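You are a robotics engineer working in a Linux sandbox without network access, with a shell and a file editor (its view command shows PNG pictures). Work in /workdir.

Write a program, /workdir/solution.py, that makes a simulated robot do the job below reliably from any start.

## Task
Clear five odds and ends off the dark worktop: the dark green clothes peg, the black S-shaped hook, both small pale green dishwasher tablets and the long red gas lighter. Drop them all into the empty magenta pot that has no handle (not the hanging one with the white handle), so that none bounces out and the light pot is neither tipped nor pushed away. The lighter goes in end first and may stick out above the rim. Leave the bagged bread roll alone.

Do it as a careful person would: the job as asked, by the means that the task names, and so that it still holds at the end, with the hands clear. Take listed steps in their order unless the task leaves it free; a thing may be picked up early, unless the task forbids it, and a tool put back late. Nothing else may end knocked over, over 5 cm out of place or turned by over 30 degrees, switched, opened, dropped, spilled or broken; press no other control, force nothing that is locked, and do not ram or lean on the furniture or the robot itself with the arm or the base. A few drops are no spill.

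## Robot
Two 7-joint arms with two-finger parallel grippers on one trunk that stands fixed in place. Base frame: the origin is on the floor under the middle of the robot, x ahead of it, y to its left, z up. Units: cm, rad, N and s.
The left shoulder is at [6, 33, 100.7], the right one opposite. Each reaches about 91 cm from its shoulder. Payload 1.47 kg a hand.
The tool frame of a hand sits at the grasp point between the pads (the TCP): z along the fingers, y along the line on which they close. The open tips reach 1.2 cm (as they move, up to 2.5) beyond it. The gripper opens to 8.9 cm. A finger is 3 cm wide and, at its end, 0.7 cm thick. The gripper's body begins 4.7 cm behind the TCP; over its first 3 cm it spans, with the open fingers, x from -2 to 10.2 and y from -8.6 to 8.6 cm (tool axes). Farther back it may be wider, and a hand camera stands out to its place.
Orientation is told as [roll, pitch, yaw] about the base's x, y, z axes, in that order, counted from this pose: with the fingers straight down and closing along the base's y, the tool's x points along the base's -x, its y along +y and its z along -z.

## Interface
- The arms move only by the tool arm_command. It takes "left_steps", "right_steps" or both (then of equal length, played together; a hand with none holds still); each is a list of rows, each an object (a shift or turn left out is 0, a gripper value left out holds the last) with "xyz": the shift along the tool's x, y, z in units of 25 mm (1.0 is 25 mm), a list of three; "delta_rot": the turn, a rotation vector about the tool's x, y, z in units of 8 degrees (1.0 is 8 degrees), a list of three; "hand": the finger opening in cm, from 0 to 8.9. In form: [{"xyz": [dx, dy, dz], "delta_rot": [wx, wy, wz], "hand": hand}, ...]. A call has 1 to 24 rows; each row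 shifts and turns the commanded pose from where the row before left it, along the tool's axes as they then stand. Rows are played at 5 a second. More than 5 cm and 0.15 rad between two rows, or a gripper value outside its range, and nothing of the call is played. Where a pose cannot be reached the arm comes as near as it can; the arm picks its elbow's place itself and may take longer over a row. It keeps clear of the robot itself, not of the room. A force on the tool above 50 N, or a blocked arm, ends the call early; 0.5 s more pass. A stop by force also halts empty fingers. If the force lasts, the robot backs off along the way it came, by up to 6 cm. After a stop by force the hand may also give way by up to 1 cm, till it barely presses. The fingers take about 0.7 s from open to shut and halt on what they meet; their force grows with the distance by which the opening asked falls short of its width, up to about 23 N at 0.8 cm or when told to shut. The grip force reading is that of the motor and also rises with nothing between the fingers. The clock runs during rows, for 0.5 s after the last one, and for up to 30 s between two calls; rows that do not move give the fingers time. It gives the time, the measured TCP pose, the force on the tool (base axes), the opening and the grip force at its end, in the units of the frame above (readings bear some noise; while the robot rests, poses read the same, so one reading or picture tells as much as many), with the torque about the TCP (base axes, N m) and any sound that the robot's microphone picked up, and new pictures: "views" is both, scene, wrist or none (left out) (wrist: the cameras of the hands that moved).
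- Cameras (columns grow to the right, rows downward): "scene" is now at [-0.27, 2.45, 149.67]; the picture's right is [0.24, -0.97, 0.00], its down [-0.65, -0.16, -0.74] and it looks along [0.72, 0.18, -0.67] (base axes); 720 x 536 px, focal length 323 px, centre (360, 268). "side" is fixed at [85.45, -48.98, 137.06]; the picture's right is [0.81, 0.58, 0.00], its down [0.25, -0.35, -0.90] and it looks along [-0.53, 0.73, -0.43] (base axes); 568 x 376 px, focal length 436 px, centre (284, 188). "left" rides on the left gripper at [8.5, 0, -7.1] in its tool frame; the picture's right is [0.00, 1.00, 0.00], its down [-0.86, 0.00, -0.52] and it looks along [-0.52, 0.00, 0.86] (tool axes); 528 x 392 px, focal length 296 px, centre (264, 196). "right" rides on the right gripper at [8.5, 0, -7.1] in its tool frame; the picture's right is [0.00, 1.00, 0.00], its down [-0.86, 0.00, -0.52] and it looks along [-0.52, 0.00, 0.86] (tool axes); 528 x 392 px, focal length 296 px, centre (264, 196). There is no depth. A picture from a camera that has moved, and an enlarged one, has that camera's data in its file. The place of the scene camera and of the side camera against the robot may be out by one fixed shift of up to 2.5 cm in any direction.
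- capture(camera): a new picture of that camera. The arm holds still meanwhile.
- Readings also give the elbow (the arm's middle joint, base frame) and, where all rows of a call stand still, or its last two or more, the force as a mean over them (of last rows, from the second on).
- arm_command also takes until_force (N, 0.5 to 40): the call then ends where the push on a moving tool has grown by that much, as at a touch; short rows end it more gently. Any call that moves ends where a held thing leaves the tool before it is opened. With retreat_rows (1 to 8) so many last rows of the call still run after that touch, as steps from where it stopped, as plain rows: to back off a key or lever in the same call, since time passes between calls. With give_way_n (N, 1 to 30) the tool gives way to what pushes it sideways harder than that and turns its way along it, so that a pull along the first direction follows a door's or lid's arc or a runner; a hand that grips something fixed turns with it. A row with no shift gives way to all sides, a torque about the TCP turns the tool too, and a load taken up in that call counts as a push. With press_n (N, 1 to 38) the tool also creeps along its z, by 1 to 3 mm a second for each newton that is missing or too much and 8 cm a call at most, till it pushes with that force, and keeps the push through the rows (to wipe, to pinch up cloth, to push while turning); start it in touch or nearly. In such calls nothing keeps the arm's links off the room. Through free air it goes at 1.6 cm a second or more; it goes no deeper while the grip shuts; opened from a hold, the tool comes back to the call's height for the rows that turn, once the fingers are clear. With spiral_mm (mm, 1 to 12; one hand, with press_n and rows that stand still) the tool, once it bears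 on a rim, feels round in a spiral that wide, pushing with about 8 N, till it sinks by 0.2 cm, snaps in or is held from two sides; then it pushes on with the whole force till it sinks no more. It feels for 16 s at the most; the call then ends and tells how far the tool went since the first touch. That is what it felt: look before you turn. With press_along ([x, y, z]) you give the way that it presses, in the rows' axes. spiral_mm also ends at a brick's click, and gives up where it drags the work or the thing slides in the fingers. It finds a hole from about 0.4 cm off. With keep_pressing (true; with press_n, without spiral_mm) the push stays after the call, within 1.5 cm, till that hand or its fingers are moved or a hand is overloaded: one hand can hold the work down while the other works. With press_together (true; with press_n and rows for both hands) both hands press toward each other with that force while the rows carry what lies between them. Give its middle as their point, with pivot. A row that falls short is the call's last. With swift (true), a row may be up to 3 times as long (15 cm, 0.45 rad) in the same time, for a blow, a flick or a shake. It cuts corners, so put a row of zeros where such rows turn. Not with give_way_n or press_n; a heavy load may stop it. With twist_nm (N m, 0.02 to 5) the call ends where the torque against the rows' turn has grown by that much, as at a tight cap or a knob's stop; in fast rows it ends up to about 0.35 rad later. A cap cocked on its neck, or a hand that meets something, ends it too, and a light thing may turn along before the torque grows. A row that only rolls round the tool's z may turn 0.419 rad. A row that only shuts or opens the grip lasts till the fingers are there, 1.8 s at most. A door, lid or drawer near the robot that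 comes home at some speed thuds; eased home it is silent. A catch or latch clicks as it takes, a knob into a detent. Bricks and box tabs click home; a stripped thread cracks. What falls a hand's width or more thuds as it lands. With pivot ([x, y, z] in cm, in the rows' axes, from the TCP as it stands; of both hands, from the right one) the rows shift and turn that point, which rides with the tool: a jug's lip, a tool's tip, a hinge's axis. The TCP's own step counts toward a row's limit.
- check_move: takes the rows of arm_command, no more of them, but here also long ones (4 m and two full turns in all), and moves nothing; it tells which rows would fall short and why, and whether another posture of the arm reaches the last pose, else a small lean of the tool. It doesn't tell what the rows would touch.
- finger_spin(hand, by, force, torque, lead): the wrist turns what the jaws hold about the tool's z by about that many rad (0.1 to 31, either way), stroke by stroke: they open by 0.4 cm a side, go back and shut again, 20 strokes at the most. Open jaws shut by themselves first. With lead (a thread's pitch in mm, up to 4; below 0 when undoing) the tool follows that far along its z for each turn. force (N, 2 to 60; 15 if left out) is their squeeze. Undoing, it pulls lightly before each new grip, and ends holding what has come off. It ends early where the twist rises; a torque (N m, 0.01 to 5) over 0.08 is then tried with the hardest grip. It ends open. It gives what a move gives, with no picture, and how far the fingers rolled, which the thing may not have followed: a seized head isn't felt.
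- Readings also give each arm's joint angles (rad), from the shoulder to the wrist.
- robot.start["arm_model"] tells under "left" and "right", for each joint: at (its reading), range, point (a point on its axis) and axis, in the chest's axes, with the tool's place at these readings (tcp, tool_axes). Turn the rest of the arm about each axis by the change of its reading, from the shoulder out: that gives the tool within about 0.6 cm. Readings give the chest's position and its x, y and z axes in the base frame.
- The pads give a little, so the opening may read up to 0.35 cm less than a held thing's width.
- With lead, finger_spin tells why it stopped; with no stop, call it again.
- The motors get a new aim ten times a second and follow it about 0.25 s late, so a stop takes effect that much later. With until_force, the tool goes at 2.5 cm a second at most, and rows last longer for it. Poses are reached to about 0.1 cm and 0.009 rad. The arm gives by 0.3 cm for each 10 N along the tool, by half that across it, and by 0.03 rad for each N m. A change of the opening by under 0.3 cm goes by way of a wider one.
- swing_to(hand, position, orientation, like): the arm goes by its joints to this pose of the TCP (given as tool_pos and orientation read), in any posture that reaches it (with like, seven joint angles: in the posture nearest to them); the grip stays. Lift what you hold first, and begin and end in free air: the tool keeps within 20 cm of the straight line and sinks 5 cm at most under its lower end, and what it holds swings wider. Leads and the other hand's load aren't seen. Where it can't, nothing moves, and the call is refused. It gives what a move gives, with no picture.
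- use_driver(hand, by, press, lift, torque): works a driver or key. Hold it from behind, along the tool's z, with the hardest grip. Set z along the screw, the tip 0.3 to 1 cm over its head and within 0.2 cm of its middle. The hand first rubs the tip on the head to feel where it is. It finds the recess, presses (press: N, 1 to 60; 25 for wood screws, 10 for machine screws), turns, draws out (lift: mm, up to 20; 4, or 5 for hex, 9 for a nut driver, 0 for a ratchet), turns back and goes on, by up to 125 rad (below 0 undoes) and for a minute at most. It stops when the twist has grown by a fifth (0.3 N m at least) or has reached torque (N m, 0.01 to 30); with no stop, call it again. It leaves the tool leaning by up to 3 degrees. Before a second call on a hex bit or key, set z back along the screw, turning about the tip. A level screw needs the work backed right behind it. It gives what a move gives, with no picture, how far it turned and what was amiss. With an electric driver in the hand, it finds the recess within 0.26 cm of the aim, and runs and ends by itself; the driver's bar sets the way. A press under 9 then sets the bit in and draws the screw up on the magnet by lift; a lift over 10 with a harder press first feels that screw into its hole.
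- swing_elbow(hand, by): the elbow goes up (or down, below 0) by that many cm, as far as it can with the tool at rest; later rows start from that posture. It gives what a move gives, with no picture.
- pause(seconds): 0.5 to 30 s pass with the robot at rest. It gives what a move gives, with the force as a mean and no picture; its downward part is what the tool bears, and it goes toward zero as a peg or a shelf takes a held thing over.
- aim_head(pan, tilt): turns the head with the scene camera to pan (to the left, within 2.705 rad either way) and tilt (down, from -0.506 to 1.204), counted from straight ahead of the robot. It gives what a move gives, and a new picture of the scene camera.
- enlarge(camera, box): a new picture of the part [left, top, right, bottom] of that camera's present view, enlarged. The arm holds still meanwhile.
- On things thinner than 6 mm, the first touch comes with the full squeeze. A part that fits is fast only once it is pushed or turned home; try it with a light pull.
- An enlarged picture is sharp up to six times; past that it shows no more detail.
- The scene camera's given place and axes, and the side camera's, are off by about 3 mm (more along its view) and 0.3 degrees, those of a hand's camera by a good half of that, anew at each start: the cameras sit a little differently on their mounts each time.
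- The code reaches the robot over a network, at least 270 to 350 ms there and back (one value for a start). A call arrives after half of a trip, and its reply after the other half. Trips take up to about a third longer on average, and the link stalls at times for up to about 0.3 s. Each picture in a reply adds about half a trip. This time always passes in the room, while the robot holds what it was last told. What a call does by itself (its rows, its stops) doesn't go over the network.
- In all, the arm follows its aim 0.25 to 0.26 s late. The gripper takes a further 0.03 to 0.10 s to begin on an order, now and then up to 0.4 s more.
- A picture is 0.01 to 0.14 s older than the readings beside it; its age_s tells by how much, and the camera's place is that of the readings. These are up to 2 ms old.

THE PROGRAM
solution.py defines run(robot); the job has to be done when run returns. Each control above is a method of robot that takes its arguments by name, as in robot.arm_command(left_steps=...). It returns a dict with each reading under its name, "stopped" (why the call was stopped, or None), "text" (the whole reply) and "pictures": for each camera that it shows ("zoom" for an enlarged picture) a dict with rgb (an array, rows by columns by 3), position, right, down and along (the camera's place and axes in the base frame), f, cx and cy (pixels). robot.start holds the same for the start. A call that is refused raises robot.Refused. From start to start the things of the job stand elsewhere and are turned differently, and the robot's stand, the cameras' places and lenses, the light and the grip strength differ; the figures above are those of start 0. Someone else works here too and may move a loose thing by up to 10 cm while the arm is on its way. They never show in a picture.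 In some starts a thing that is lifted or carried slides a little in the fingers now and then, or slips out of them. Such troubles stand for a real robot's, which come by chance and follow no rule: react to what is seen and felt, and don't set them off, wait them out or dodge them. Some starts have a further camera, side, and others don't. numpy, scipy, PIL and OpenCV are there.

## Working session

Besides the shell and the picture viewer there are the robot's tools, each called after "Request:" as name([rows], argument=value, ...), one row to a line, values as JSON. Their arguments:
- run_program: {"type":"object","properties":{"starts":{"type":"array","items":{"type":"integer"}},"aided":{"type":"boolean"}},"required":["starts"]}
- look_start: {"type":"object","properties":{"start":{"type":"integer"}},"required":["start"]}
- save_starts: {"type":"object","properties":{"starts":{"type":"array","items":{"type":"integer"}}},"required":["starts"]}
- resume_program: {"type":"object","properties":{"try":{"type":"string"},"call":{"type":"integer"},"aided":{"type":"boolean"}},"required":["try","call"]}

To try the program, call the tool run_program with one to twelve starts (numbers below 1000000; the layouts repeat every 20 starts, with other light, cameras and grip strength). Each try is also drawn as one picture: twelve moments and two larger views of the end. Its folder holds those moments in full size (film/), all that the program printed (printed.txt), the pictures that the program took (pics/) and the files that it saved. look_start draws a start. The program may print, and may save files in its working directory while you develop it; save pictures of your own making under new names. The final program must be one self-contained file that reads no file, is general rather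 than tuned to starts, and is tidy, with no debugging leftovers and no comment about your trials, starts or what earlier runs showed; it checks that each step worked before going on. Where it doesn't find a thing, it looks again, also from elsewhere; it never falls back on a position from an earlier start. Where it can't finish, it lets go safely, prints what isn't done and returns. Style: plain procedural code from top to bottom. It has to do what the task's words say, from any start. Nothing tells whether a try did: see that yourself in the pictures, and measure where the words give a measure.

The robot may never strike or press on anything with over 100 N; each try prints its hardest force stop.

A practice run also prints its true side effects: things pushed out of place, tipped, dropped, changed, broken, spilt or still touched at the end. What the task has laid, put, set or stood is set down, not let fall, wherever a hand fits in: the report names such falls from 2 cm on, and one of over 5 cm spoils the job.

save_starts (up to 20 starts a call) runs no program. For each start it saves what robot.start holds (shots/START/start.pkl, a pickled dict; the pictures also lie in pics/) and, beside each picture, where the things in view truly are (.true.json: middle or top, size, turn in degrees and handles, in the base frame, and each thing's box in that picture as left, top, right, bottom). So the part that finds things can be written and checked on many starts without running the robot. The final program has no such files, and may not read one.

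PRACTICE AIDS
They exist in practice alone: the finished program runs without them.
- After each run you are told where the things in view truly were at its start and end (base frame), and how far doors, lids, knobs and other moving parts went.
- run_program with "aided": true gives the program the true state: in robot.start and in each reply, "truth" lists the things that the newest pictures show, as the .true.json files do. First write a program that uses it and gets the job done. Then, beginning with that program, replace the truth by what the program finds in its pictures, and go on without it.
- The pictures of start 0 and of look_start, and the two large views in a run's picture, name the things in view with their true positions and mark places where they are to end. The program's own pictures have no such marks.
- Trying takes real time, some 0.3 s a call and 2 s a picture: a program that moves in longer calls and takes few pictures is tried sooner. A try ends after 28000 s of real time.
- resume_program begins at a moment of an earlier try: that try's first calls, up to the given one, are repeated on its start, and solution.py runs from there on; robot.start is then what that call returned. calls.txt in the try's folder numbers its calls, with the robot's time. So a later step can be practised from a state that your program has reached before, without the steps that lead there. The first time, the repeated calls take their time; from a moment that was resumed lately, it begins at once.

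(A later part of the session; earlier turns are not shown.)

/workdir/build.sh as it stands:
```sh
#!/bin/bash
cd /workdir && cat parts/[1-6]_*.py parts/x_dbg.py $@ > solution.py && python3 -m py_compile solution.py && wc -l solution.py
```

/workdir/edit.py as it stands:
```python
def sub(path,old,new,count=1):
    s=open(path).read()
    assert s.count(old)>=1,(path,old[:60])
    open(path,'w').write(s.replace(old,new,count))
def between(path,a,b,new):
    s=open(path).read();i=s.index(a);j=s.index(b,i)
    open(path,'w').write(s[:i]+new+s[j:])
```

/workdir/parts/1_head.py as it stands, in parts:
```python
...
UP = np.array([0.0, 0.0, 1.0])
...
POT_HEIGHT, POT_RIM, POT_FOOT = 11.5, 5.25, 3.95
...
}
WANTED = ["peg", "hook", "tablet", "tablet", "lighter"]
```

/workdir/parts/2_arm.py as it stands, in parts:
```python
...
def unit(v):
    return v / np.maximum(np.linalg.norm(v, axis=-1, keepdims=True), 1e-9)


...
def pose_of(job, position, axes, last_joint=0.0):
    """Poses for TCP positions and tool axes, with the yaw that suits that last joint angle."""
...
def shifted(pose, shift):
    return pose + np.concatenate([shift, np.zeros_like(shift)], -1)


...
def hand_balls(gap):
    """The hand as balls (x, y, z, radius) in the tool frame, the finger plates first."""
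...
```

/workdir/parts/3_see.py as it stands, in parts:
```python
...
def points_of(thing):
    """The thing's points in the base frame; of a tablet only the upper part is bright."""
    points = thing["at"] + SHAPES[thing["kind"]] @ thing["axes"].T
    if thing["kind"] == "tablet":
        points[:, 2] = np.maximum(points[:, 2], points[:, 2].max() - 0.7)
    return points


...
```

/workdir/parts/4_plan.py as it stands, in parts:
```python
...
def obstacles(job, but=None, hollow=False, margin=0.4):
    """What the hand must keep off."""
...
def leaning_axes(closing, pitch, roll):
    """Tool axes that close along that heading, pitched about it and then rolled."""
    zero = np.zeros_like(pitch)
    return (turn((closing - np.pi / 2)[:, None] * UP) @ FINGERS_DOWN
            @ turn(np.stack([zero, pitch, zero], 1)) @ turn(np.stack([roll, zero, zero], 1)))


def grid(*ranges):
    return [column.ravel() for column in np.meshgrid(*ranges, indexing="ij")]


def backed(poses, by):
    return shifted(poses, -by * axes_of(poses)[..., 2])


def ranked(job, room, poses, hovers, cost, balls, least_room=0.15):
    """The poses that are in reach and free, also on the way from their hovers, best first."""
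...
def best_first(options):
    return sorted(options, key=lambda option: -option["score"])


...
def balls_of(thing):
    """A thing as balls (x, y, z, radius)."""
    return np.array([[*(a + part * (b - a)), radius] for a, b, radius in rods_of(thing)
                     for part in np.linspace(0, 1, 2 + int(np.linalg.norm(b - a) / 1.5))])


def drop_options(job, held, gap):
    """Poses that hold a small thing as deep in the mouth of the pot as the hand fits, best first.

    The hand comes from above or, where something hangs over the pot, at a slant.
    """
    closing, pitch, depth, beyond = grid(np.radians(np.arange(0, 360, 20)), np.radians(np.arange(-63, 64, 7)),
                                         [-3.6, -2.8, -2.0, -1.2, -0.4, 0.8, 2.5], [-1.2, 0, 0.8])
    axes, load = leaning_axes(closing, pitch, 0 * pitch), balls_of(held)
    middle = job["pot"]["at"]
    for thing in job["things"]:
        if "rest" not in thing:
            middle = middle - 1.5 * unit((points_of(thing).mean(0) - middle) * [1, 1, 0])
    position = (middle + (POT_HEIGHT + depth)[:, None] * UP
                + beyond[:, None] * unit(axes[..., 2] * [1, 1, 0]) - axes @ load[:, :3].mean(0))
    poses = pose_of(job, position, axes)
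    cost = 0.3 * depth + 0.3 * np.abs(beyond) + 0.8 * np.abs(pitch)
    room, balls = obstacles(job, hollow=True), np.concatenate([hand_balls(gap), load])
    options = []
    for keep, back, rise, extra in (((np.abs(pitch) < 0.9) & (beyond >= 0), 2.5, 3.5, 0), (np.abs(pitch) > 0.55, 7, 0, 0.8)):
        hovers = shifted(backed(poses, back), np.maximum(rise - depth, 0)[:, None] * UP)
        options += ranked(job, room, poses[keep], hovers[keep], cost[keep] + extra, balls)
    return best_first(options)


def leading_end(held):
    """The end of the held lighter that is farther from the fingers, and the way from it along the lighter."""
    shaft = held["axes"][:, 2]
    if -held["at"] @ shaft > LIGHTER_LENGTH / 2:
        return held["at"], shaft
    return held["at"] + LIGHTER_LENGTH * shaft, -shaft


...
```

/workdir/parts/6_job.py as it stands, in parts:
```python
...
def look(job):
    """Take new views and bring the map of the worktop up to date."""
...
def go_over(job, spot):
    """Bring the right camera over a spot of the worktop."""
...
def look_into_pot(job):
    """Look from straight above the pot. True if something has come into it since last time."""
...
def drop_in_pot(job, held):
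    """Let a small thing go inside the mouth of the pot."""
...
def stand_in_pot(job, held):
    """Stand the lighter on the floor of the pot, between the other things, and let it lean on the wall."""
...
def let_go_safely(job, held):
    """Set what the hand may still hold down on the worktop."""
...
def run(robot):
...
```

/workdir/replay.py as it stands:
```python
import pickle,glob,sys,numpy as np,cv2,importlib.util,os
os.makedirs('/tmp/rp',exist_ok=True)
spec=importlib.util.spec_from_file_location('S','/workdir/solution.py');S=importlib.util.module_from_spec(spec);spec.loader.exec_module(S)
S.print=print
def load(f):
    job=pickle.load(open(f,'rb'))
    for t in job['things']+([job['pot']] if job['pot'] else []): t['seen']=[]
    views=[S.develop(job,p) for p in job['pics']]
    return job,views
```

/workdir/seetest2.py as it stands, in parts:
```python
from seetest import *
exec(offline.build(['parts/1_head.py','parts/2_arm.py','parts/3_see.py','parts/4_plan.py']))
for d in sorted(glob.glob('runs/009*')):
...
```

```bash
cd /workdir && cat parts/6_*.py; cat mcpot.py
```

```text
# ---------------------------------------------------------------- keeping track

def photograph(job):
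    """New views from the right and the left hand camera."""
    views = [develop(job, job["robot"].capture(camera=hand)["pictures"][hand]) for hand in ("right", "left")]
    dump(job, views)  # DEBUG
    return views


def pooled(job, old, seen):
    """A thing fitted to new outlines together with its earlier ones, or None if it hasn't stayed where it was."""
    if old is None or "rest" not in old or "seen" not in old or error_of(old, seen) > 6:
        return None
    thing = fit_resting(job, old["kind"], seen + old["seen"][:4])
    return thing if max(thing["error"], error_of(thing, seen)) < 1.4 else None


def relocate(job, kind, old, seen):
    """The pot or the lighter where these outlines show it, or None."""
    stayed = pooled(job, old, seen)
    if stayed is not None:
        return stayed
    fresh = fit_resting(job, kind, seen)
    clear = sum((~outline["cut"]).sum() for outline in seen)
    return fresh if fresh["error"] < 1.3 and clear > 14 else None


def track_pot(job, views):
    seen = main_outlines(views, "pot")
    pot = relocate(job, "pot", job["pot"], seen) if seen else None
    for outline in seen if pot is None else []:
        pot = pot or relocate(job, "pot", job["pot"], [outline])
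    job["pot"], job["pot_seen"] = pot or job["pot"], pot is not None


def lighter_in_pot(job, seen):
    """The lighter leaning in the pot, either end down, if that matches the outlines."""
    guesses = []
    for flip, toward, yaw in itertools.product((0, np.pi), np.arange(0, 6.2, 0.52), (0, 0.8, 1.6, 2.4)):
        axes = turn(toward * UP) @ turn([0, 0.3, 0]) @ turn(yaw * UP) @ turn([flip, 0, 0])
        end = job["pot"]["at"] + 0.6 * UP
        guesses.append({"kind": "lighter", "at": end - (flip > 0) * LIGHTER_LENGTH * axes[:, 2], "axes": axes})
    guesses.sort(key=lambda guess: error_of(guess, seen))
    lighter = min((fit_leaning(guess, seen) for guess in guesses[:6]), key=lambda thing: thing["error"])
    ends = lighter["at"] + np.array([[0], [LIGHTER_LENGTH]]) * lighter["axes"][:, 2] - job["pot"]["at"]
    low = ends[ends[:, 2].argmin()]
    print("   in pot?", round(lighter["error"], 2), ends.tolist())  # DEBUG
    return lighter if lighter["error"] < 1.6 and np.hypot(*low[:2]) < POT_RIM and low[2] < 6 else None


def track_lighter(job, views):
    """Follow the lighter, which may stand or lie on the worktop or lean in the pot; there it has no "rest"."""
    old = next((thing for thing in job["things"] if thing["kind"] == "lighter"), None)
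    seen = main_outlines(views, "lighter")
    new = relocate(job, "lighter", old, seen) if seen else None
    if new is not None and distance(obstacles({**job, "things": []}), balls_of(new)[:, :3]).min() <= 0:
        new = None
    if new is None and seen and "lighter" in job["lifted"]:
        new = lighter_in_pot(job, seen)
    if new is not None or old is not None and in_sight(job, views[0], points_of(old).mean(0), old) and not seen:
        job["things"] = [thing for thing in job["things"] if thing is not old] + ([new] if new else [])


def track_small(job, view, kind):
    """Take in the sightings of a kind; earlier ones stand unless the view shows that the thing has gone."""
    found = find_hook(job, view) if kind == "hook" else find_solids(job, view, kind)
    found = [pooled(job, same_thing(job, new), new.get("seen")) or new for new in found]
    kept = [old for old in job["things"] if old["kind"] != kind
            or all(apart(new, old) > 2.8 for new in found) and not has_gone(job, view, old)]
    job["things"] = kept + found


def has_gone(job, view, thing):
    """Whether a thing's place is in clear view and doesn't show its colour."""
    points, colour = points_of(thing), view["masks"].get(thing["kind"])
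    if colour is not None and sample(view, colour, points.mean(0), False):
        return False
    return in_sight(job, view, points + 0.3 * UP).all()


def apart(a, b):
    """How far a thing has moved over the worktop between two sightings."""
    return np.linalg.norm((points_of(a).mean(0) - points_of(b).mean(0))[:2])


def forget(job, thing):
    job["things"] = [other for other in job["things"] if other["kind"] != thing["kind"] or apart(other, thing) > 1]


def look(job):
    """Take new views and bring the map of the worktop up to date."""
    views = photograph(job)
    job["old"] = list(job["things"])  # DEBUG
    track_pot(job, views)
    track_lighter(job, views)
    for kind in ("peg", "hook", "tablet"):
        track_small(job, views[0], kind)
    show(job, views)  # DEBUG
    return views


def go_over(job, spot):
    """Bring the right camera over a spot of the worktop."""
    option = reachable(job, view_options(job, spot))
    if option is None or not move(job, option["way"]):
        return False
    if job["reply"]["right_finger_gap"] < OPEN - 0.3:
        set_gap(job, OPEN)
    return True


def loose_things(job):
    """The things that are still on the worktop, in the order of the task."""
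    return sorted((thing for thing in job["things"] if "rest" in thing), key=lambda thing: WANTED.index(thing["kind"]))


def unaccounted(job):
    """The kinds that are neither known to be on the worktop nor in the pot."""
    known = [thing["kind"] for thing in job["things"]] + job["dropped"]
    return [kind for i, kind in enumerate(WANTED) if WANTED[:i + 1].count(kind) > known.count(kind)]


def search(job):
    """Look from more and more places till everything is accounted for, unless that was just done in vain."""
    if job["searched"] == (unaccounted(job), len(loose_things(job))):
        return
    spots = [job["pot"]["at"] + [x, y, 0] for x, y in ((-8, 8), (6, -9), (-8, -12), (7, 6))]
    spots += [job["corner"] + [x, y, 0] for x, y in ((10, 0), (8, 20), (8, 36), (30, 4), (6, -18))]
    for spot in spots:
        if unaccounted(job) and go_over(job, spot):
            look(job)
    job["searched"] = (unaccounted(job), len(loose_things(job)))


def look_into_pot(job):
    """Look from straight above the pot. True if something has come into it since last time."""
    for _ in range(3):
        spot = job["pot"]["at"]
        go_over(job, spot)
        view = look(job)[0]
        if job["pot_seen"] and view["masks"]["pot"].any() and np.linalg.norm(job["pot"]["at"] - spot) < 3:
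            before, job["inside"], job["floor"] = job["inside"], inside_of_pot(job, view), bare_floor(job, view)
            print("  change", before is not None and changed_area(before, job["inside"]))  # DEBUG
            return before is not None and changed_area(before, job["inside"]) > 1
    return False


def sight_pot(job):
    """Place the pot by the two hand cameras alone, tilting the right hand till it shows. Gives the views, or None."""
    def place(numbers):
        return {"kind": "pot", "rest": 0, "at": numbers, "axes": np.eye(3)}

    here = job["aim"]
    for tilt in ((0, 0), (0.3, 0), (-0.3, 0), (0, -0.3)):
        if any(tilt):
            move(job, [here + [0, 0, 0, 0, *tilt]])
        views = photograph(job)
        seen = main_outlines(views, "pot")
        if seen:
            guess = seen[-1]["view"]["position"] + 45 * sight_line(seen[-1]["view"], seen[-1]["middle"])
            job["pot"] = fit(place, guess, 100, seen)
            return views
    return None


def find_workplace(job):
    """Find the pot, the height of the worktop and its edges. True if they were found."""
    views, job["corner"] = [], job["shoulder"] - 15 * UP
    for shift in (None, (-8, -12), (-14, -16), (-14, -4)):
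        if shift:
            go_over(job, job["pot"]["at"] + [*shift, 0])
        new = sight_pot(job)
        if new is None:
            return False
        views += new[:1] if shift else []
        # Till the edges are seen, the kitchen is taken to be as near to the pot as it can be.
        job["corner"] = job["pot"]["at"] - [19, 19, 0]
        corner = find_corner(job, views) if views else None
        print("pot", job["pot"]["at"], job["pot"]["error"], "corner", corner)  # DEBUG
        if corner is not None and job["pot"]["error"] < 1.3:
            job["corner"], job["levels"] = corner, [corner[2]]
            look(job)
            return True
    return False


# ---------------------------------------------------------------- the job

def same_thing(job, thing):
    """The thing as the map has it now, or None."""
    alike = [other for other in loose_things(job) if other["kind"] == thing["kind"]]
    return min(alike, key=lambda other: np.linalg.norm(other["at"] - thing["at"]), default=None)


def approach(job, thing, grasp):
    """Bring the open fingers in line with a thing, and follow it if it has been moved.

    Gives the thing and its grasp as last seen, or None.
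    """
    for _ in range(5):
        set_gap(job, grasp["gap"])
        if not move(job, grasp["way"]):
            return None
        look(job)
        planned, thing = thing, same_thing(job, thing)
        grasp = thing and reachable(job, grasp_options(job, thing))
        print("  at hover", thing and (all(thing is not o for o in job["old"]), round(apart(thing, planned), 2)), grasp and (grasp["pose"], grasp["gap"], round(grasp["clear"], 2)))  # DEBUG
        if not grasp:
            return None
        if strides(job["aim"], grasp["hover"]) < 2 and apart(thing, planned) < 1.5:
            set_gap(job, grasp["gap"])
            return (thing, grasp) if move(job, grasp["way"], pace=2) else None
    return None


def lower_to_worktop(job, grasp):
    """Feel for the worktop with the finger tips, correct its height and stop just above it. True if it was there."""
    if not move(job, [backed(grasp["pose"], 1.2)], pace=0.5, until_force=4):
        return False
    if move(job, [grasp["pose"], shifted(grasp["pose"], -1.6 * UP)], pace=0.2, until_force=3):
        return False
    higher = job["pose"][2] + lowest_tip(axes_of(job["pose"]), grasp["gap"]) - job["corner"][2]
    print("  higher", round(higher, 2), round(job["corner"][2] + higher, 2))  # DEBUG
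    if higher > 0.7:
        return False
    job["levels"].append(job["corner"][2] + higher)
    job["corner"] = np.append(job["corner"][:2], np.median(job["levels"]))
    return move(job, [shifted(grasp["pose"], higher * UP)])


def pick_up(job, thing, grasp):
    """Take a thing off the worktop. Gives it in the tool's frame, or None with the hand open and drawn back."""
    found = approach(job, thing, grasp)
    if found is None:
        return None
    thing, grasp = found
    there = move(job, [backed(grasp["pose"], 4.5)], pace=2)
    if there and is_standing(thing):
        look(job)
        now = same_thing(job, thing)
        there = now is not None and apart(now, thing) < 0.7 and move(job, [grasp["pose"]], pace=1.5)
    elif there:
        there = lower_to_worktop(job, grasp)
    forget(job, thing)
    if there and 0.15 < set_gap(job, 0) < grasp["gap"] - 0.2:
        held = {**in_hand(job, thing), "grasp": {**grasp, "pose": job["aim"]}}
        job["lifted"].append(held["kind"])
        move(job, [backed(job["aim"], 2.5)], pace=1.5)
        if holding(job):
            return seated(held, job["reply"]["right_finger_gap"]) if held["kind"] == "lighter" else held
    job["misses"].append(grasp["pose"])
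    set_gap(job, grasp["gap"])
    move(job, [backed(job["aim"], 1), grasp["hover"]], pace=2)
    return None


def holding(job):
    """Whether the fingers still have something between them; after a stop they get time to close."""
    return (set_gap(job, 0) if job["reply"]["stopped"] else job["reply"]["right_finger_gap"]) > 0.15


def carry_to_pot(job, held, options):
    """Carry a thing over the pot, and follow the pot if it has been moved. `options` plans for a held thing.

    Gives the thing as it is then held and the option whose hover is reached, or None.
    """
    option = reachable(job, options(held), balls_of(held))
    if option is None:
        move(job, [held["grasp"]["hover"]], pace=2)
        option = reachable(job, options(held), balls_of(held))
    for _ in range(5):
        if option is None:
            return None
        move(job, option["way"], pace=2.5)
        if not holding(job):
            return None
        views, planned = photograph(job), job["pot"]["at"]
        track_pot(job, views)
        if held["kind"] == "lighter":
            held = fit_held(job, held, views)
        show(job, views, in_room(job, held))  # DEBUG
        option = reachable(job, options(held), balls_of(held))
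        print("  over pot", job["pot_seen"], option and (option["pose"], round(option["clear"], 2)))  # DEBUG
        if option and strides(job["aim"], option["hover"]) < 2 and np.linalg.norm(job["pot"]["at"] - planned) < 1.5:
            move(job, option["way"], pace=2)
            return (held, option) if holding(job) else None
    return None


def drop_in_pot(job, held):
    """Let a small thing go inside the mouth of the pot."""
    gap = job["reply"]["right_finger_gap"] + 1.2
    found = carry_to_pot(job, held, lambda held: drop_options(job, held, gap))
    if found is None:
        return False
    move(job, [found[1]["pose"]], pace=1.5)
    set_gap(job, gap)
    move(job, [found[1]["hover"]], pace=2)
    return True


def stand_in_pot(job, held):
    """Stand the lighter on the floor of the pot, between the other things, and let it lean on the wall."""
    gap = job["reply"]["right_finger_gap"] + 2.0
    for number, spot in enumerate(standing_spots(job)):
        found = carry_to_pot(job, held, lambda held: stand_options(job, held, gap, spot))
        if not holding(job):
            return False
        if found is None:
            continue
        held, option = found
        way_out = option["hover"] - option["pose"]
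        if move(job, [option["pose"] + 0.42 * way_out], pace=0.5, until_force=4):
            move(job, [option["pose"] - 0.04 * way_out], pace=0.3, until_force=2)
        height = job["pose"][2] - option["pose"][2]
        print("  spot", spot, "height", height)  # DEBUG
        body_first = -held["at"] @ held["axes"][:, 2] < LIGHTER_LENGTH / 2
        if height < (4 if body_first else 0.9 + 0.5 * number) or not holding(job):
            set_gap(job, gap)
            job["robot"].pause(seconds=0.7)
            move(job, [backed(job["aim"], 3), shifted(backed(job["aim"], 7), 3 * UP)], pace=1.5)
            return True
        move(job, [option["hover"]], pace=2)
    return False


def let_go_safely(job, held):
    """Set what the hand may still hold down on the worktop."""
    print("LET GO")  # DEBUG
    grasp = held["grasp"]
    if holding(job):
        option = reachable(job, [grasp], balls_of(held))
        move(job, option["way"] if option else [shifted(job["aim"], 3 * UP), grasp["hover"]], pace=2)
        move(job, [grasp["pose"]], pace=0.4, until_force=3)
    set_gap(job, grasp["gap"])
    move(job, [backed(job["aim"], 4)], pace=1.5)


def next_grasp(job):
    """The next thing that can be taken and its grasp, or None. The lighter and what was often missed come late."""
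    def lateness(thing):
        misses = sum(np.linalg.norm((miss[:3] - thing["at"])[:2]) < 6 for miss in job["misses"])
        return misses // 3 + 1.5 * (thing["kind"] == "lighter")

    for thing in sorted(loose_things(job), key=lateness):
        grasp = reachable(job, grasp_options(job, thing))
        if grasp:
            print("==", thing["kind"], thing["at"], grasp["pose"], grasp["gap"], round(grasp["clear"], 2))  # DEBUG
            return thing, grasp
    return None


def clear_worktop(job):
    """Bring the things into the pot one by one, looking anew after each try."""
    search(job)
    look_into_pot(job)
    for _ in range(18):
        if all(thing["kind"] == "lighter" for thing in loose_things(job)):
            search(job)
        plan = next_grasp(job)
        if plan is None:
            return
        held = pick_up(job, *plan)
        if held is None:
            go_over(job, plan[0]["at"] * [1, 1, 0] + job["corner"] * UP)
            look(job)
            continue
        deliver = stand_in_pot if held["kind"] == "lighter" else drop_in_pot
        if not deliver(job, held):
            let_go_safely(job, held)
        if look_into_pot(job) and held["kind"] != "lighter":
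            job["dropped"].append(held["kind"])


def run(robot):
    start = robot.start
    job = {"robot": robot, "model": start["arm_model"], "chest": np.array(start["chest position"]),
           "things": [], "lifted": [], "dropped": [], "misses": [], "left_arm": [], "searched": None,
           "inside": None, "floor": np.zeros(POT_FLOOR.shape[:2])}
    job["shoulder"] = job["chest"] + job["model"]["right"]["point"][0]
    note(job, start)
    park_left_arm(job)
    if not find_workplace(job):
        print("Not done: the pot and the edges of the worktop were not found.")
        return
    clear_worktop(job)
    go_over(job, job["corner"] + [4, 0, 0])
    left = [thing["kind"] for thing in loose_things(job)]
    if left or unaccounted(job):
        say("Not done: still on the worktop:", left, "not found:", unaccounted(job))
    else:
        say("Done: all five things are in the pot.")
import sys,time;sys.path.insert(0,'/workdir')
from replay import *
from multiprocessing import Pool
np.set_printoptions(precision=1,suppress=True,linewidth=200)
FS={int(f.split('start')[1].split('/')[0])%20:f for f in sorted(glob.glob('runs/01[58]_*/look005.pkl'))}
def one(n):
    rng=np.random.default_rng(n);f=FS[n%20]
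    job=pickle.load(open(f,'rb'));j4=pickle.load(open(f.replace('005','004'),'rb'))
    for k in('aim','pose','joints','reply'): job[k]=j4[k]
    job['misses']=[];job['floor']=np.ones(S.POT_FLOOR.shape[:2])*rng.random(S.POT_FLOOR.shape[:2])
    p0=job['pot']['at'].copy()
    for _ in range(999):
        a=rng.uniform(0,6.28);p=p0+rng.uniform(5,10)*np.array([np.cos(a),np.sin(a),0]);rel=p-job['corner']
        job['pot']['at']=p0+[0,0,900]
        ring=p+S.SHAPES['pot']
        if rel[0]>4.5 and rel[1]>4.5 and S.distance(S.obstacles(job,margin=0),np.vstack([ring,ring*[1,1,0]+[0,0,p[2]+6]])).min()>0.2 and all(S.apart(t,{**job['pot'],'at':p})>6 for t in job['things']): break
    job['pot']['at']=p;out=[]
    t0=time.time();view=S.reachable(job,S.view_options(job,p))
    if not view: out.append('view')
    for t in S.loose_things(job):
        g=S.reachable(job,S.grasp_options(job,t))
        job['things']=[o for o in job['things'] if o is not t]
        if not g: out.append('grasp-'+t['kind']);pickle.dump((job,t),open('/tmp/fail%d.pkl'%n,'wb'));continue
        paths=S.joined([job['aim'],*g['way'],g['pose'],S.backed(g['pose'],2.5)])
        j2={**job,'pose':g['pose']};held=S.in_hand(j2,t)
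        q=job['joints'].copy()
        for pose in paths:
            for _ in range(2):
                tcp,ax,pts,h=S.forward(job,q[None]);e=np.r_[(pose[:3]-tcp[0])/100,S.Rotation.from_matrix(S.axes_of(pose)@ax[0].T).as_rotvec()]
                J=np.concatenate([np.cross(h[0],tcp[0]-pts[0])/100,h[0]],1);q=q+J@np.linalg.solve(J.T@J+1e-6*np.eye(6),e)
        gap={'peg':1.2,'hook':.4,'tablet':3,'lighter':2.05}[t['kind']]
        j2.update(aim=paths[-1],pose=paths[-1],joints=q,reply={**job['reply'],'right_finger_gap':gap})
        if t['kind']=='lighter':
            held=S.seated(held,gap);ok=any(S.reachable(j2,S.stand_options(j2,held,gap+2,s),S.balls_of(held)) for s in S.standing_spots(j2))
        else: ok=S.reachable(j2,S.drop_options(j2,held,gap+1.2),S.balls_of(held))
        if not ok:
            out.append(t['kind']);pickle.dump((j2,held,g,t,job),open('/tmp/fail%d.pkl'%n,'wb'))
    return n,p[:2],rel[:2],out,round(time.time()-t0)
N=eval(sys.argv[1]);R=Pool(2).map(one,N,1)
for r in R:
    if r[3]: print(*r)
print(sum(not r[3] for r in R),len(R),np.mean([r[4] for r in R]))
```

```bash
cd /workdir && cp -r parts parts_v5 && cat edit.py && cat > /tmp/e1.py <<'EOF'
from edit import *
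between('parts/4_plan.py','def drop_options','def leading_end','''def drop_options(job, held, gap):
    """Poses that hold a small thing as deep in the mouth of the pot as the hand fits, best first."""
    middle, load = job["pot"]["at"], balls_of(held)
    for thing in job["things"]:
        if "rest" not in thing:
            middle = middle - 1.5 * unit((points_of(thing).mean(0) - middle) * [1, 1, 0])
    room, balls = obstacles(job, hollow=True), np.concatenate([hand_balls(gap), load])
    options = []
    for pitches, rolls, beyonds, back, rise, penalty in DROPS:
        closing, pitch, roll, beyond, depth = grid(np.radians(np.arange(0, 360, 20)), np.radians(pitches),
                                                   np.radians(rolls), beyonds, [-3.6, -2.8, -2, -1.2, -0.4, 0.8, 2.2])
        axes = leaning_axes(closing, pitch, roll)
        position = (middle + (POT_HEIGHT + depth)[:, None] * UP
                    + beyond[:, None] * unit(axes[..., 2] * [1, 1, 0]) - axes @ load[:, :3].mean(0))
        poses = pose_of(job, position, axes)
        hovers = shifted(backed(poses, back), np.maximum(rise - depth, 0)[:, None] * UP)
        cost = 0.3 * depth + 0.3 * np.abs(beyond) + 0.8 * np.hypot(pitch, roll) + penalty
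        options += ranked(job, room, poses, hovers, cost, balls)
    return best_first(options)


''')
sub('parts/1_head.py','WANTED = ','''# Ways into the pot, from above or at a slant under what hangs over it: pitches and rolls (degrees),
# how far past its middle, how far back and above the rim the hand comes from, cost.
DROPS = [(np.arange(-49, 50, 7), [0], [0, 0.8], 2.5, 3.5, 0.0),
         (np.r_[-63:-30:7, 35:64:7], [0], [-1.2, 0, 0.8], 7, 0, 0.8),
         ([-24, -12, 0, 12, 24], [-45, -35, 35, 45], [-1.7], 7, 0, 1.0)]
WANTED = ''')
EOF
PYTHONPATH=. python3 /tmp/e1.py && ./build.sh && time python3 mcpot.py "[7,16,27,36]"
```

```text
def sub(path,old,new,count=1):
    s=open(path).read()
    assert s.count(old)>=1,(path,old[:60])
    open(path,'w').write(s.replace(old,new,count))
def between(path,a,b,new):
    s=open(path).read();i=s.index(a);j=s.index(b,i)
    open(path,'w').write(s[:i]+new+s[j:])
1435 solution.py
4 4 13.0
real	0m28.561s
user	0m52.626s
sys	0m0.791s
```

```bash
cd /workdir && cat > /tmp/e2.py <<'EOF'
from edit import *
sub('parts/6_job.py','''def next_grasp(job):''','''def deliver(job, held):
    """Put a held thing into the pot, or else back, and see what the pot then holds. True if it was let go there."""
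    there = stand_in_pot(job, held) if held["kind"] == "lighter" else drop_in_pot(job, held)
    if not there:
        job["misses"].append(held["grasp"]["pose"])
        let_go_safely(job, held)
    if look_into_pot(job) and held["kind"] != "lighter":
        job["dropped"].append(held["kind"])
    return there


def next_grasp(job):''')
between('parts/6_job.py','''        if held is None:
            go_over(job, plan''','def run(robot)','''        if held is None or not deliver(job, held):
            go_over(job, plan[0]["at"] * [1, 1, 0] + job["corner"] * UP)
            look(job)


''')
EOF
PYTHONPATH=. python3 /tmp/e2.py && ./build.sh && cat lg.sh parts/x_dbg.py
```

```text
1440 solution.py
#!/bin/bash
# lg.sh folder : condensed log
sed -e 's/ q \[[^]]*\]//' -e 's/np.float64//g' -e 's/array//g' -e 's/stopped in row \([0-9]*\) (right hand): the force on the tool changed by as much as was asked.*/TOUCH r\1/' -e 's/ None$//' -e 's/ err \[[^]]*\]//' -e 's/  */ /g' runs/$1/log.txt | cut -c1-${2:-250}


import builtins as _b, pickle as _p
np.set_printoptions(precision=2,suppress=True,linewidth=200)
say=_b.print
_n=[0]
def print(*a):
    with open('log.txt','a') as f: _b.print(*a,file=f)
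def dump(job,views):
    _n[0]+=1
    keep={k:job[k] for k in ('corner','dropped','lifted','aim','pose','joints','model','chest','shoulder','left_arm') if k in job}
    keep['reply']={k:v for k,v in job['reply'].items() if k not in('pictures','text')}
    slim=lambda t:{k:v for k,v in t.items() if k!='seen'}
    keep['things']=[slim(t) for t in job['things']];keep['pot']=slim(job['pot']) if 'pot' in job else None
    keep['pics']=[{k:v[k] for k in ('rgb','position','right','down','along','f','cx','cy')} for v in views]
    _p.dump(keep,open('look%03d.pkl'%_n[0],'wb'))
def show(job,views,held=None):
    fresh=lambda t:all(t is not o for o in job.get('old',[]))
    print(' look%d'%_n[0],'pot',job['pot']['at'],job['pot_seen'],round(job['pot']['error'],2),' | '.join('%s%s r%s %s y%d e%.2f'%(t['kind'][:3],'*' if fresh(t) else '',t.get('rest'),t['at'][:2].round(1),np.degrees(np.arctan2(t['axes'][1,0],t['axes'][0,0])),t.get('error',0)) for t in job['things']))
    ims=[]
    for v in views:
        im=(255*(v['rgb'][:,:,::-1]/255)**.7).astype('u1').copy()
        for t in job['things']+[job['pot']]+([held] if held else []):
            px=np.clip(project(v,points_of(t))[0],-5000,5000)
            cv2.polylines(im,[np.round(px[:17]).astype('i4') if t['kind']=='hook' else cv2.convexHull(np.round(px).astype('i4'))],t['kind']!='hook',(255,255,255) if fresh(t) else (0,200,255),1)
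        ims.append(im)
    cv2.putText(ims[0],str(_n[0]),(5,25),0,.8,(0,255,255),2)
    cv2.imwrite('look%03d.jpg'%_n[0],np.hstack(ims))
```

Request:
run_program(starts=[72,81,82,83])

```text
start 72: the program ran to its end; ended at 297 s after 133 calls; force stops 0; side effects: none; picture: runs/019_start72/film.png
truly, at the start (base frame, cm): green peg middle [47.2, 11.3, 87.2], turned -52.0 degrees; magenta pot middle [63.8, 8.6, 92.3], turned -13.0 degrees; dishwasher tablet middle [54.8, 3.9, 87.2], turned -2.0 degrees; black S-hook middle [48.9, 0.2, 87.4], turned 1.0 degrees; dishwasher tablet middle [52.9, -8.7, 87.2], turned -53.0 degrees; red gas lighter middle [76.0, -9.6, 96.5], turned 62.0 degrees; terracotta mug middle [64.7, 21.0, 108.5], turned -2.0 degrees; wooden paddle board middle [58.2, 32.5, 103.2], turned -90.0 degrees; peg's jaw middle [47.3, 11.2, 88.0], turned to -0.0 degrees (shut 0.0, open 30.0); thin wooden board middle [60.4, 37.3, 101.8], turned -90.0 degrees; small steel bowl middle [72.5, 31.3, 114.7], turned -90.0 degrees; steel plate middle [67.9, 41.8, 117.9], turned -128.0 degrees; black and white mug middle [67.0, 32.2, 98.1], turned -102.0 degrees; bread roll in a bag middle [50.8, 38.2, 88.8]
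truly, at the end (base frame, cm): green peg middle [63.0, 10.1, 87.7], turned -151.0 degrees; magenta pot middle [63.8, 8.6, 92.3], turned -13.0 degrees; dishwasher tablet middle [62.2, 10.0, 89.6], turned -44.0 degrees; black S-hook middle [64.2, 7.6, 88.4], turned -150.0 degrees; dishwasher tablet middle [65.3, 8.4, 88.3], turned -97.0 degrees; red gas lighter middle [62.1, 9.6, 95.7], turned 90.0 degrees; wooden paddle board middle [58.2, 32.5, 103.2], turned -90.0 degrees; bread roll in a bag middle [50.8, 38.2, 88.8]; thin wooden board middle [60.4, 37.3, 101.8], turned -90.0 degrees; lighter's button middle [63.5, 9.1, 95.7], slid to -0.0 (shut 0.0, open 0.3); terracotta mug middle [64.7, 21.0, 108.5], turned -2.0 degrees; dishwasher program dial middle [42.9, 34.0, 73.5], turned to 0.0 degrees (shut 0.0, open 180.0); peg's jaw middle [62.8, 10.1, 88.4], turned to -0.0 degrees (shut 0.0, open 30.0); black and white mug middle [67.0, 32.2, 98.1], turned -102.0 degrees; dishwasher start button middle [43.5, -5.8, 73.0], slid to -0.0 (shut 0.0, open 0.3); steel plate middle [67.9, 41.8, 117.9], turned -128.0 degrees
truly, parts that move: peg's jaw turns from 0 (shut) to 30 (open) degrees: -0 at the start, -0 to -0 on the way, -0 at the end; dishwasher program dial turns from 0 (shut) to 180 (open) degrees: 0 at the start, 0 to 0 on the way, 0 at the end; dishwasher power button slides from 0 (shut) to 3 (open) mm: -0 at the start, -0 to -0 on the way, -0 at the end; lighter's button slides from 0 (shut) to 3 (open) mm: -0 at the start, -0 to -0 on the way, -0 at the end; dishwasher start button slides from 0 (shut) to 3 (open) mm: -0 at the start, -0 to -0 on the way, -0 at the end; tap spout turns from 0 (shut) to 22 (open) degrees: 0 at the start, 0 to 0 on the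 way, 0 at the end; tap knob turns from 0 (shut) to 85 (open) degrees: 0 at the start, 0 to 0 on the way, 0 at the end
Done: all five things are in the pot.

start 81: the program ran to its end; ended at 284 s after 143 calls; force stops 0; side effects: none; picture: runs/019_start81/film.png
truly, at the start (base frame, cm): green peg middle [59.1, -9.8, 87.2], turned -91.0 degrees; magenta pot middle [70.7, 2.5, 92.3], turned -122.0 degrees; dishwasher tablet middle [62.8, 14.1, 87.2], turned 175.0 degrees; black S-hook middle [58.9, 0.2, 87.4], turned 1.0 degrees; dishwasher tablet middle [70.6, -11.0, 87.2], turned -159.0 degrees; red gas lighter middle [84.1, -2.9, 96.5], turned 50.0 degrees; peg's jaw middle [59.1, -10.0, 88.0], turned to -0.0 degrees (shut 0.0, open 30.0); terracotta mug middle [74.7, 21.0, 108.5], turned -2.0 degrees; wooden paddle board middle [68.2, 32.5, 103.2], turned -90.0 degrees
truly, at the end (base frame, cm): green peg middle [72.0, 1.6, 90.2], turned -109.0 degrees; magenta pot middle [70.7, 2.5, 92.3], turned -122.0 degrees; dishwasher tablet middle [71.1, 1.3, 88.0], turned -141.0 degrees; black S-hook middle [70.8, 2.9, 87.8], turned 79.0 degrees; dishwasher tablet middle [70.4, 4.2, 88.9], turned -161.0 degrees; red gas lighter middle [67.7, 3.1, 97.2], turned 46.0 degrees; lighter's button middle [68.3, 1.9, 96.6], slid to -0.0 (shut 0.0, open 0.3); peg's jaw middle [72.5, 1.2, 90.6], turned to -0.0 degrees (shut 0.0, open 30.0); bread roll in a bag middle [60.8, 38.2, 88.8]; dishwasher start button middle [53.5, -5.8, 73.0], slid to -0.0 (shut 0.0, open 0.3); wooden paddle board middle [68.2, 32.5, 103.2], turned -90.0 degrees; terracotta mug middle [74.7, 21.0, 108.5], turned -2.0 degrees; washing-up liquid middle [86.6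, 7.4, 98.8], turned -24.0 degrees; thin wooden board middle [70.4, 37.3, 101.8], turned -90.0 degrees; dishwasher program dial middle [52.9, 34.0, 73.5], turned to 0.0 degrees (shut 0.0, open 180.0); tap spout middle [95.3, -24.3, 96.2], turned to 0.0 degrees (shut 0.0, open 22.0)
truly, parts that move: peg's jaw turns from 0 (shut) to 30 (open) degrees: -0 at the start, -0 to -0 on the way, -0 at the end; dishwasher program dial turns from 0 (shut) to 180 (open) degrees: 0 at the start, 0 to 0 on the way, 0 at the end; lighter's button slides from 0 (shut) to 3 (open) mm: -0 at the start, -0 to -0 on the way, -0 at the end; dishwasher start button slides from 0 (shut) to 3 (open) mm: -0 at the start, -0 to -0 on the way, -0 at the end; tap spout turns from 0 (shut) to 22 (open) degrees: 0 at the start, 0 to 0 on the way, 0 at the end; tap knob turns from 0 (shut) to 85 (open) degrees: 0 at the start, 0 to 0 on the way, 0 at the end
Done: all five things are in the pot.

start 82: the program ran to its end; ended at 280 s after 132 calls; force stops 0; side effects: none; picture: runs/019_start82/film.png
truly, at the start (base frame, cm): green peg middle [60.7, 10.8, 87.2], turned 91.0 degrees; magenta pot middle [64.7, -2.8, 92.3], turned -45.0 degrees; dishwasher tablet middle [51.9, 12.3, 87.2], turned 136.0 degrees; black S-hook middle [53.9, 5.2, 87.4], turned 1.0 degrees; dishwasher tablet middle [51.9, -7.7, 87.2], turned 23.0 degrees; red gas lighter middle [80.7, -1.7, 96.5], turned 74.0 degrees; terracotta mug middle [69.7, 26.0, 108.5], turned -2.0 degrees; wooden paddle board middle [63.2, 37.5, 103.2], turned -90.0 degrees; peg's jaw middle [60.7, 11.0, 88.0], turned to -0.0 degrees (shut 0.0, open 30.0)
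truly, at the end (base frame, cm): green peg middle [64.4, -2.9, 87.6], turned 57.0 degrees; magenta pot middle [64.7, -2.8, 92.3], turned -44.0 degrees; dishwasher tablet middle [65.5, -1.0, 89.2], turned 47.0 degrees; black S-hook middle [65.3, -2.3, 87.8], turned 18.0 degrees; dishwasher tablet middle [63.9, -2.9, 90.2], turned 55.0 degrees; red gas lighter middle [67.2, -2.7, 96.9], turned 38.0 degrees; lighter's button middle [67.6, -3.9, 96.2], slid to -0.0 (shut 0.0, open 0.3); peg's jaw middle [64.5, -2.8, 88.4], turned to -0.0 degrees (shut 0.0, open 30.0); wooden paddle board middle [63.2, 37.5, 103.2], turned -90.0 degrees; bread roll in a bag middle [55.7, 43.2, 88.8]; thin wooden board middle [65.4, 42.3, 101.8], turned -90.0 degrees; dishwasher start button middle [48.5, -0.8, 73.0], slid to -0.0 (shut 0.0, open 0.3); terracotta mug middle [69.7, 26.0, 108.5], turned -2.0 degrees; dishwasher program dial middle [47.9, 39.0, 73.5], turned to 0.0 degrees (shut 0.0, open 180.0); washing-up liquid middle [81.6, 12.4, 98.8], turned -24.0 degrees; tap spout middle [90.3, -19.2, 96.2], turned to 0.0 degrees (shut 0.0, open 22.0)
truly, parts that move: peg's jaw turns from 0 (shut) to 30 (open) degrees: -0 at the start, -0 to -0 on the way, -0 at the end; dishwasher program dial turns from 0 (shut) to 180 (open) degrees: 0 at the start, 0 to 0 on the way, 0 at the end; lighter's button slides from 0 (shut) to 3 (open) mm: -0 at the start, -0 to -0 on the way, -0 at the end; dishwasher start button slides from 0 (shut) to 3 (open) mm: -0 at the start, -0 to -0 on the way, -0 at the end; tap spout turns from 0 (shut) to 22 (open) degrees: 0 at the start, 0 to 0 on the way, 0 at the end
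Done: all five things are in the pot.

start 83: the program ran to its end; ended at 272 s after 133 calls; force stops 0; side effects: none; picture: runs/019_start83/film.png
truly, at the start (base frame, cm): green peg middle [55.5, 11.1, 87.2], turned -86.0 degrees; magenta pot middle [63.0, 4.0, 92.3], turned -90.0 degrees; dishwasher tablet middle [47.5, 16.5, 87.2], turned -75.0 degrees; black S-hook middle [48.9, 0.2, 87.4], turned 1.0 degrees; dishwasher tablet middle [48.1, 9.6, 87.2], turned -142.0 degrees; red gas lighter middle [72.8, -2.0, 96.5], turned -116.0 degrees; terracotta mug middle [64.7, 21.0, 108.5], turned -2.0 degrees; wooden paddle board middle [58.2, 32.5, 103.2], turned -90.0 degrees; thin wooden board middle [60.4, 37.3, 101.8], turned -90.0 degrees; small steel bowl middle [72.5, 31.3, 114.7], turned -90.0 degrees; peg's jaw middle [55.5, 10.9, 88.0], turned to -0.0 degrees (shut 0.0, open 30.0); steel plate middle [67.9, 41.8, 117.9], turned -128.0 degrees; bread roll in a bag middle [50.8, 38.2, 88.8]; black and white mug middle [67.0, 32.2, 98.1], turned -102.0 degrees
truly, at the end (base frame, cm): green peg middle [63.4, 3.4, 87.5], turned -109.0 degrees; magenta pot middle [63.0, 4.0, 92.3], turned -90.0 degrees; dishwasher tablet middle [61.5, 4.6, 88.3], turned -131.0 degrees; black S-hook middle [63.1, 5.2, 88.4], turned 87.0 degrees; dishwasher tablet middle [61.3, 3.7, 89.8], turned -119.0 degrees; red gas lighter middle [61.0, 3.8, 95.6], turned -111.0 degrees; wooden paddle board middle [58.2, 32.5, 103.2], turned -90.0 degrees; lighter's button middle [60.6, 4.7, 94.6], slid to -0.0 (shut 0.0, open 0.3); bread roll in a bag middle [50.8, 38.2, 88.8]; thin wooden board middle [60.4, 37.3, 101.8], turned -90.0 degrees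; peg's jaw middle [64.0, 3.0, 87.6], turned to -0.0 degrees (shut 0.0, open 30.0); terracotta mug middle [64.7, 21.0, 108.5], turned -2.0 degrees; dishwasher program dial middle [42.9, 34.0, 73.5], turned to 0.0 degrees (shut 0.0, open 180.0); dishwasher start button middle [43.5, -5.8, 73.0], slid to -0.0 (shut 0.0, open 0.3); black and white mug middle [67.0, 32.2, 98.1], turned -102.0 degrees; steel plate middle [67.9, 41.8, 117.9], turned -128.0 degrees
truly, parts that move: peg's jaw turns from 0 (shut) to 30 (open) degrees: -0 at the start, -0 to -0 on the way, -0 at the end; dishwasher program dial turns from 0 (shut) to 180 (open) degrees: 0 at the start, 0 to 0 on the way, 0 at the end; dishwasher power button slides from 0 (shut) to 3 (open) mm: -0 at the start, -0 to -0 on the way, -0 at the end; lighter's button slides from 0 (shut) to 3 (open) mm: -0 at the start, -0 to -0 on the way, -0 at the end; dishwasher start button slides from 0 (shut) to 3 (open) mm: -0 at the start, -0 to -0 on the way, -0 at the end; tap spout turns from 0 (shut) to 22 (open) degrees: 0 at the start, 0 to 0 on the way, 0 at the end; water stop cock turns from 0 (shut) to 90 (open) degrees: 90 at the start, 90 to 90 on the way, 90 at the end
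Done: all five things are in the pot.
```

```bash
cd /workdir && cat t_resume.py; ./lg.sh 018_start72 150 | head -40; head -40 runs/018_start72/calls.txt | cut -c1-100
```

```text
_run=run
def run(robot):
    robot.start.setdefault("arm_model",{'left': {'at': [0.86324, -0.31137, -0.23021, 1.66923, -0.07138, 1.7757, -2.51258], 'range': [[-3.05433, 3.05433], [-2.02458, 2.05949], [-3.05433, 3.05433], [-0.05236, 3.15905], [-3.05433, 3.05433], [-1.65806, 3.10669], [-3.05433, 3.05433]], 'point': [[6.0, 33.0, 0.0], [6.0, 33.0, 0.0], [0.17, 39.82, 27.89], [4.24, 36.9, 29.46], [30.41, 18.54, 43.99], [30.41, 18.54, 43.99], [36.55, 14.07, 34.29]], 'axis': [[0.0, 0.0, -1.0], [0.7599, 0.65, 0.0], [0.1991, -0.2328, -0.9519], [0.5987, 0.7979, -0.0699], [-0.7916, 0.5762, -0.2033], [0.5885, 0.8085, -0.0001], [0.0003, -0.0001, 1.0]], 'slides': [False, False, False, False, False, False, False], 'tcp': [36.54, 14.07, 19.31], 'tool_axes': [[-1.0, 0.0002, 0.0003], [0.0002, 1.0, 0.0001], [-0.0003, 0.0001, -1.0]]}, 'right': {'at': [0.70511, -0.24365, 0.03351, 1.37392, 0.0089, 2.01114, -2.39983], 'range': [[-3.05433, 3.05433], [-2.02458, 2.05949], [-3.05433, 3.05433], [-0.05236, 3.15905], [-3.05433, 3.05433], [-1.65806, 3.10669], [-3.05433, 3.05433]], 'point': [[6.0, -33.0, 0.0], [6.0, -33.0, 0.0], [0.62, -37.58, 28.43], [4.38, -34.15, 29.7], [24.75, -15.4, 51.31], [24.75, -15.4, 51.31], [30.35, -10.27, 41.61]], 'axis': [[0.0, 0.0, 1.0], [-0.6482, 0.7615, 0.0], [-0.1837, -0.1564, 0.9705], [-0.6726, 0.74, -0.0081], [0.6671, 0.611, 0.4263], [-0.6754, 0.7375, 0.0], [0.0, 0.0, -1.0]], 'slides': [False, False, False, False, False, False, False], 'tcp': [30.35, -10.27, 26.63], 'tool_axes': [[-1.0, 0.0002, 0.0], [0.0002, 1.0, 0.0], [0.0, 0.0, -1.0]]}})
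    WANTED[:]=["lighter"]
    global loose_things,park_left_arm
    _loose=loose_things
    loose_things=lambda job:[t for t in job["things"] if "rest" in t and t["kind"]=="lighter"]
    def park_left_arm(job):
        tcp, axes, _, _ = forward(job, np.array([job["reply"]["left_joint angles"]]), "left")
        job["left_arm"] = [(tcp[0] - 4 * axes[0][:, 2], tcp[0] - 25 * axes[0][:, 2], 12.0)]
    _run(robot)
 swing t 1.9 left [-0.014, -0.25, 0.171, 1.602, -0.005, 1.798, -2.391] [42.58, 26.69, 120.48]
 swing t 7.8 left [-0.508, -1.314, 0.002, 2.712, 0.686, 1.482, 1.944] [29.28, 28.57, 110.18]
pot [63.48 8.49 86.93] 0.7356309975553376 corner
 mv t 15.2 [ 50.33 -6.42 113.04 -2.26 0.24 -0.4 ] gap 8.87 F [-0.3, 0.3, 0.4]
 mv t 17.0 [ 52.39 -5.36 111.96 -2.6 0.28 -0.46] gap 8.87 F [0.7, 0.0, -0.8]
 edges 0.19 0.23
pot [63.39 8.49 86.92] 0.5022831594013653 corner [ 44.29 -15.26 86.92]
 look3 pot [63.39 8.49 86.92] True 0.51 lig* r0 [76.1 -9.6] y52 e0.68 | peg* r0 [46.9 11.2] y-53 e0.17 | hoo* r0 [48.6 0.4] y88 e0.00 | tab* r0 [52.5 
 mv t 24.0 [ 60.47 6.38 111.96 -2.52 0.32 -0.44] gap 8.87 F [-0.5, -0.3, 0.2]
 look4 pot [63.44 8.53 86.89] True 0.55 peg r0 [46.9 11.2] y-53 e0.17 | lig* r0 [76. -9.6] y47 e0.79 | hoo* r0 [48.8 0.5] y87 e0.00 | tab* r0 [54.4 3.
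 change False
== peg [46.93 11.24 86.93] [46.93 11.24 89.62 -4.07 0. -0. ] 3.2 1.97
 gap 3.2 3.2 0.1 [-0.2, -0.3, -0.5]
 mv t 35.6 [46.93 11.24 97.62 -4.07 0. 0. ] gap 3.2 F [-0.2, 0.2, 0.0]
 look5 pot [63.44 8.53 86.89] False 0.55 lig r0 [76. -9.6] y47 e0.79 | hoo r0 [48.8 0.5] y87 e0.00 | tab r0 [54.4 3.9] y176 e0.25 | tab r0 [52.5 -8.8]
 at hover (True, (0.23)) (([47.15, 11.29, 89.62, -4.06, 0. , -0. ]), (3.2), (1.97))
 gap 3.2 3.2 0.1 [0.5, 0.7, -0.6]
 mv t 41.5 [47.15 11.29 97.62 -4.06 0. 0. ] gap 3.2 F [-0.1, -0.2, 0.5]
 mv t 43.0 [47.15 11.29 94.12 -4.06 0. 0. ] gap 3.2 F [0.3, -0.3, 0.7]
 mv t 45.5 [47.15 11.29 90.82 -4.06 0. 0. ] gap 3.2 F [0.2, 0.2, 0.2]
 mv t 48.9 [47.16 11.27 88.97 -4.05 -0. 0. ] gap 3.2 F [-0.2, -0.7, 0.5] TOUCH r12
 higher -0.42 86.5
 mv t 49.9 [47.15 11.29 89.2 -4.06 0. 0. ] gap 3.2 F [-1.1, -0.3, -0.3]
 gap 0 1.19 27.9 [-0.4, 0.6, -0.2]
 mv t 52.9 [47.15 11.29 91.7 -4.06 0. 0. ] gap 1.19 F [-0.2, 0.0, -0.5]
 mv t 57.5 [ 62.87 7.86 105.43 -5.41 0.19 -0.16] gap 1.19 F [-0.6, 0.2, 0.0]
 look6 pot [65.36 14.66 87.11] True 0.22 lig r0 [76. -9.6] y47 e0.79 | hoo r0 [48.8 0.5] y87 e0.00 | tab r0 [54.4 3.9] y176 e0.25 | tab r0 [52.5 -8.8]
 over pot True
LET GO
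 mv t 63.1 [47.15 11.29 97.62 -4.06 0. -0. ] gap 1.19 F [0.2, -0.2, -0.4]
 mv t 68.4 [47.15 11.29 89.2 -4.06 0. 0. ] gap 1.19 F [0.3, -0.6, 1.4]
 gap 3.2 3.15 0.0 [0.5, 0.2, -0.5]
 mv t 71.5 [47.15 11.29 93.2 -4.06 0. 0. ] gap 3.24 F [-0.3, 0.4, 0.2]
 mv t 77.4 [ 62.69 7.8 111.73 -1.94 0.64 -0.25] gap 3.17 F [-0.1, 0.8, 0.4]
 gap 8.9 8.84 0.0 [1.0, 0.2, -0.1]
 look7 pot [65.34 14.79 87.06] True 0.33 tab r0 [52.5 -8.8] y125 e0.26 | lig* r0 [76. -9.6] y47 e0.91 | hoo* r0 [48.7 0.3] y89 e0.00 | tab* r0 [54.5 3
 change 0.0
== hook [48.68 0.25 86.76] [48.94 -2.67 89.4 -1.57 0. -0. ] 2.678961116346321 1.93
 gap 2.678961116346321 2.69 0.0 [0.3, 0.0, 0.0]
 mv t 88.3 [48.94 -2.67 97.4 -1.57 0. 0. ] gap 2.69 F [-0.9, 0.2, -0.1]
1 1.9 s swing_to
2 7.8 s swing_to
3 8.3 s capture
4 8.9 s capture
5 15.2 s arm_command
6 17.0 s arm_command
7 17.5 s capture
8 18.1 s capture
9 18.7 s capture
10 19.3 s capture
11 24.0 s arm_command
12 24.4 s capture
13 25.0 s capture
14 31.2 s arm_command
15 35.6 s arm_command
16 36.0 s capture
17 36.7 s capture
18 40.2 s arm_command
19 41.5 s arm_command
20 43.0 s arm_command
21 45.5 s arm_command
22 48.9 s arm_command
23 49.9 s arm_command
24 51.4 s arm_command
25 52.9 s arm_command
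26 57.5 s arm_command
27 57.9 s capture
28 58.5 s capture
29 63.1 s arm_command
30 68.4 s arm_command
31 69.7 s arm_command
32 71.5 s arm_command
33 77.4 s arm_command
34 79.1 s arm_command
35 79.5 s capture
36 80.2 s capture
37 85.6 s arm_command
38 88.3 s arm_command
39 88.7 s capture
40 89.4 s capture
```

```bash
cd /workdir && python3 - <<'EOF'
s=open('t_resume.py').read()
a=s.index('    WANTED[:]');b=s.index('    def park_left_arm')
s=s[:a]+'    global park_left_arm\n'+s[b:]
open('t_resume_all.py','w').write(s)
EOF
./build.sh t_resume_all.py; tail -8 solution.py | cut -c1-150
```

```text
1450 solution.py
_run=run
def run(robot):
    robot.start.setdefault("arm_model",{'left': {'at': [0.86324, -0.31137, -0.23021, 1.66923, -0.07138, 1.7757, -2.51258], 'range': [[-3.05433, 3.0543
    global park_left_arm
    def park_left_arm(job):
        tcp, axes, _, _ = forward(job, np.array([job["reply"]["left_joint angles"]]), "left")
        job["left_arm"] = [(tcp[0] - 4 * axes[0][:, 2], tcp[0] - 25 * axes[0][:, 2], 12.0)]
    _run(robot)
```

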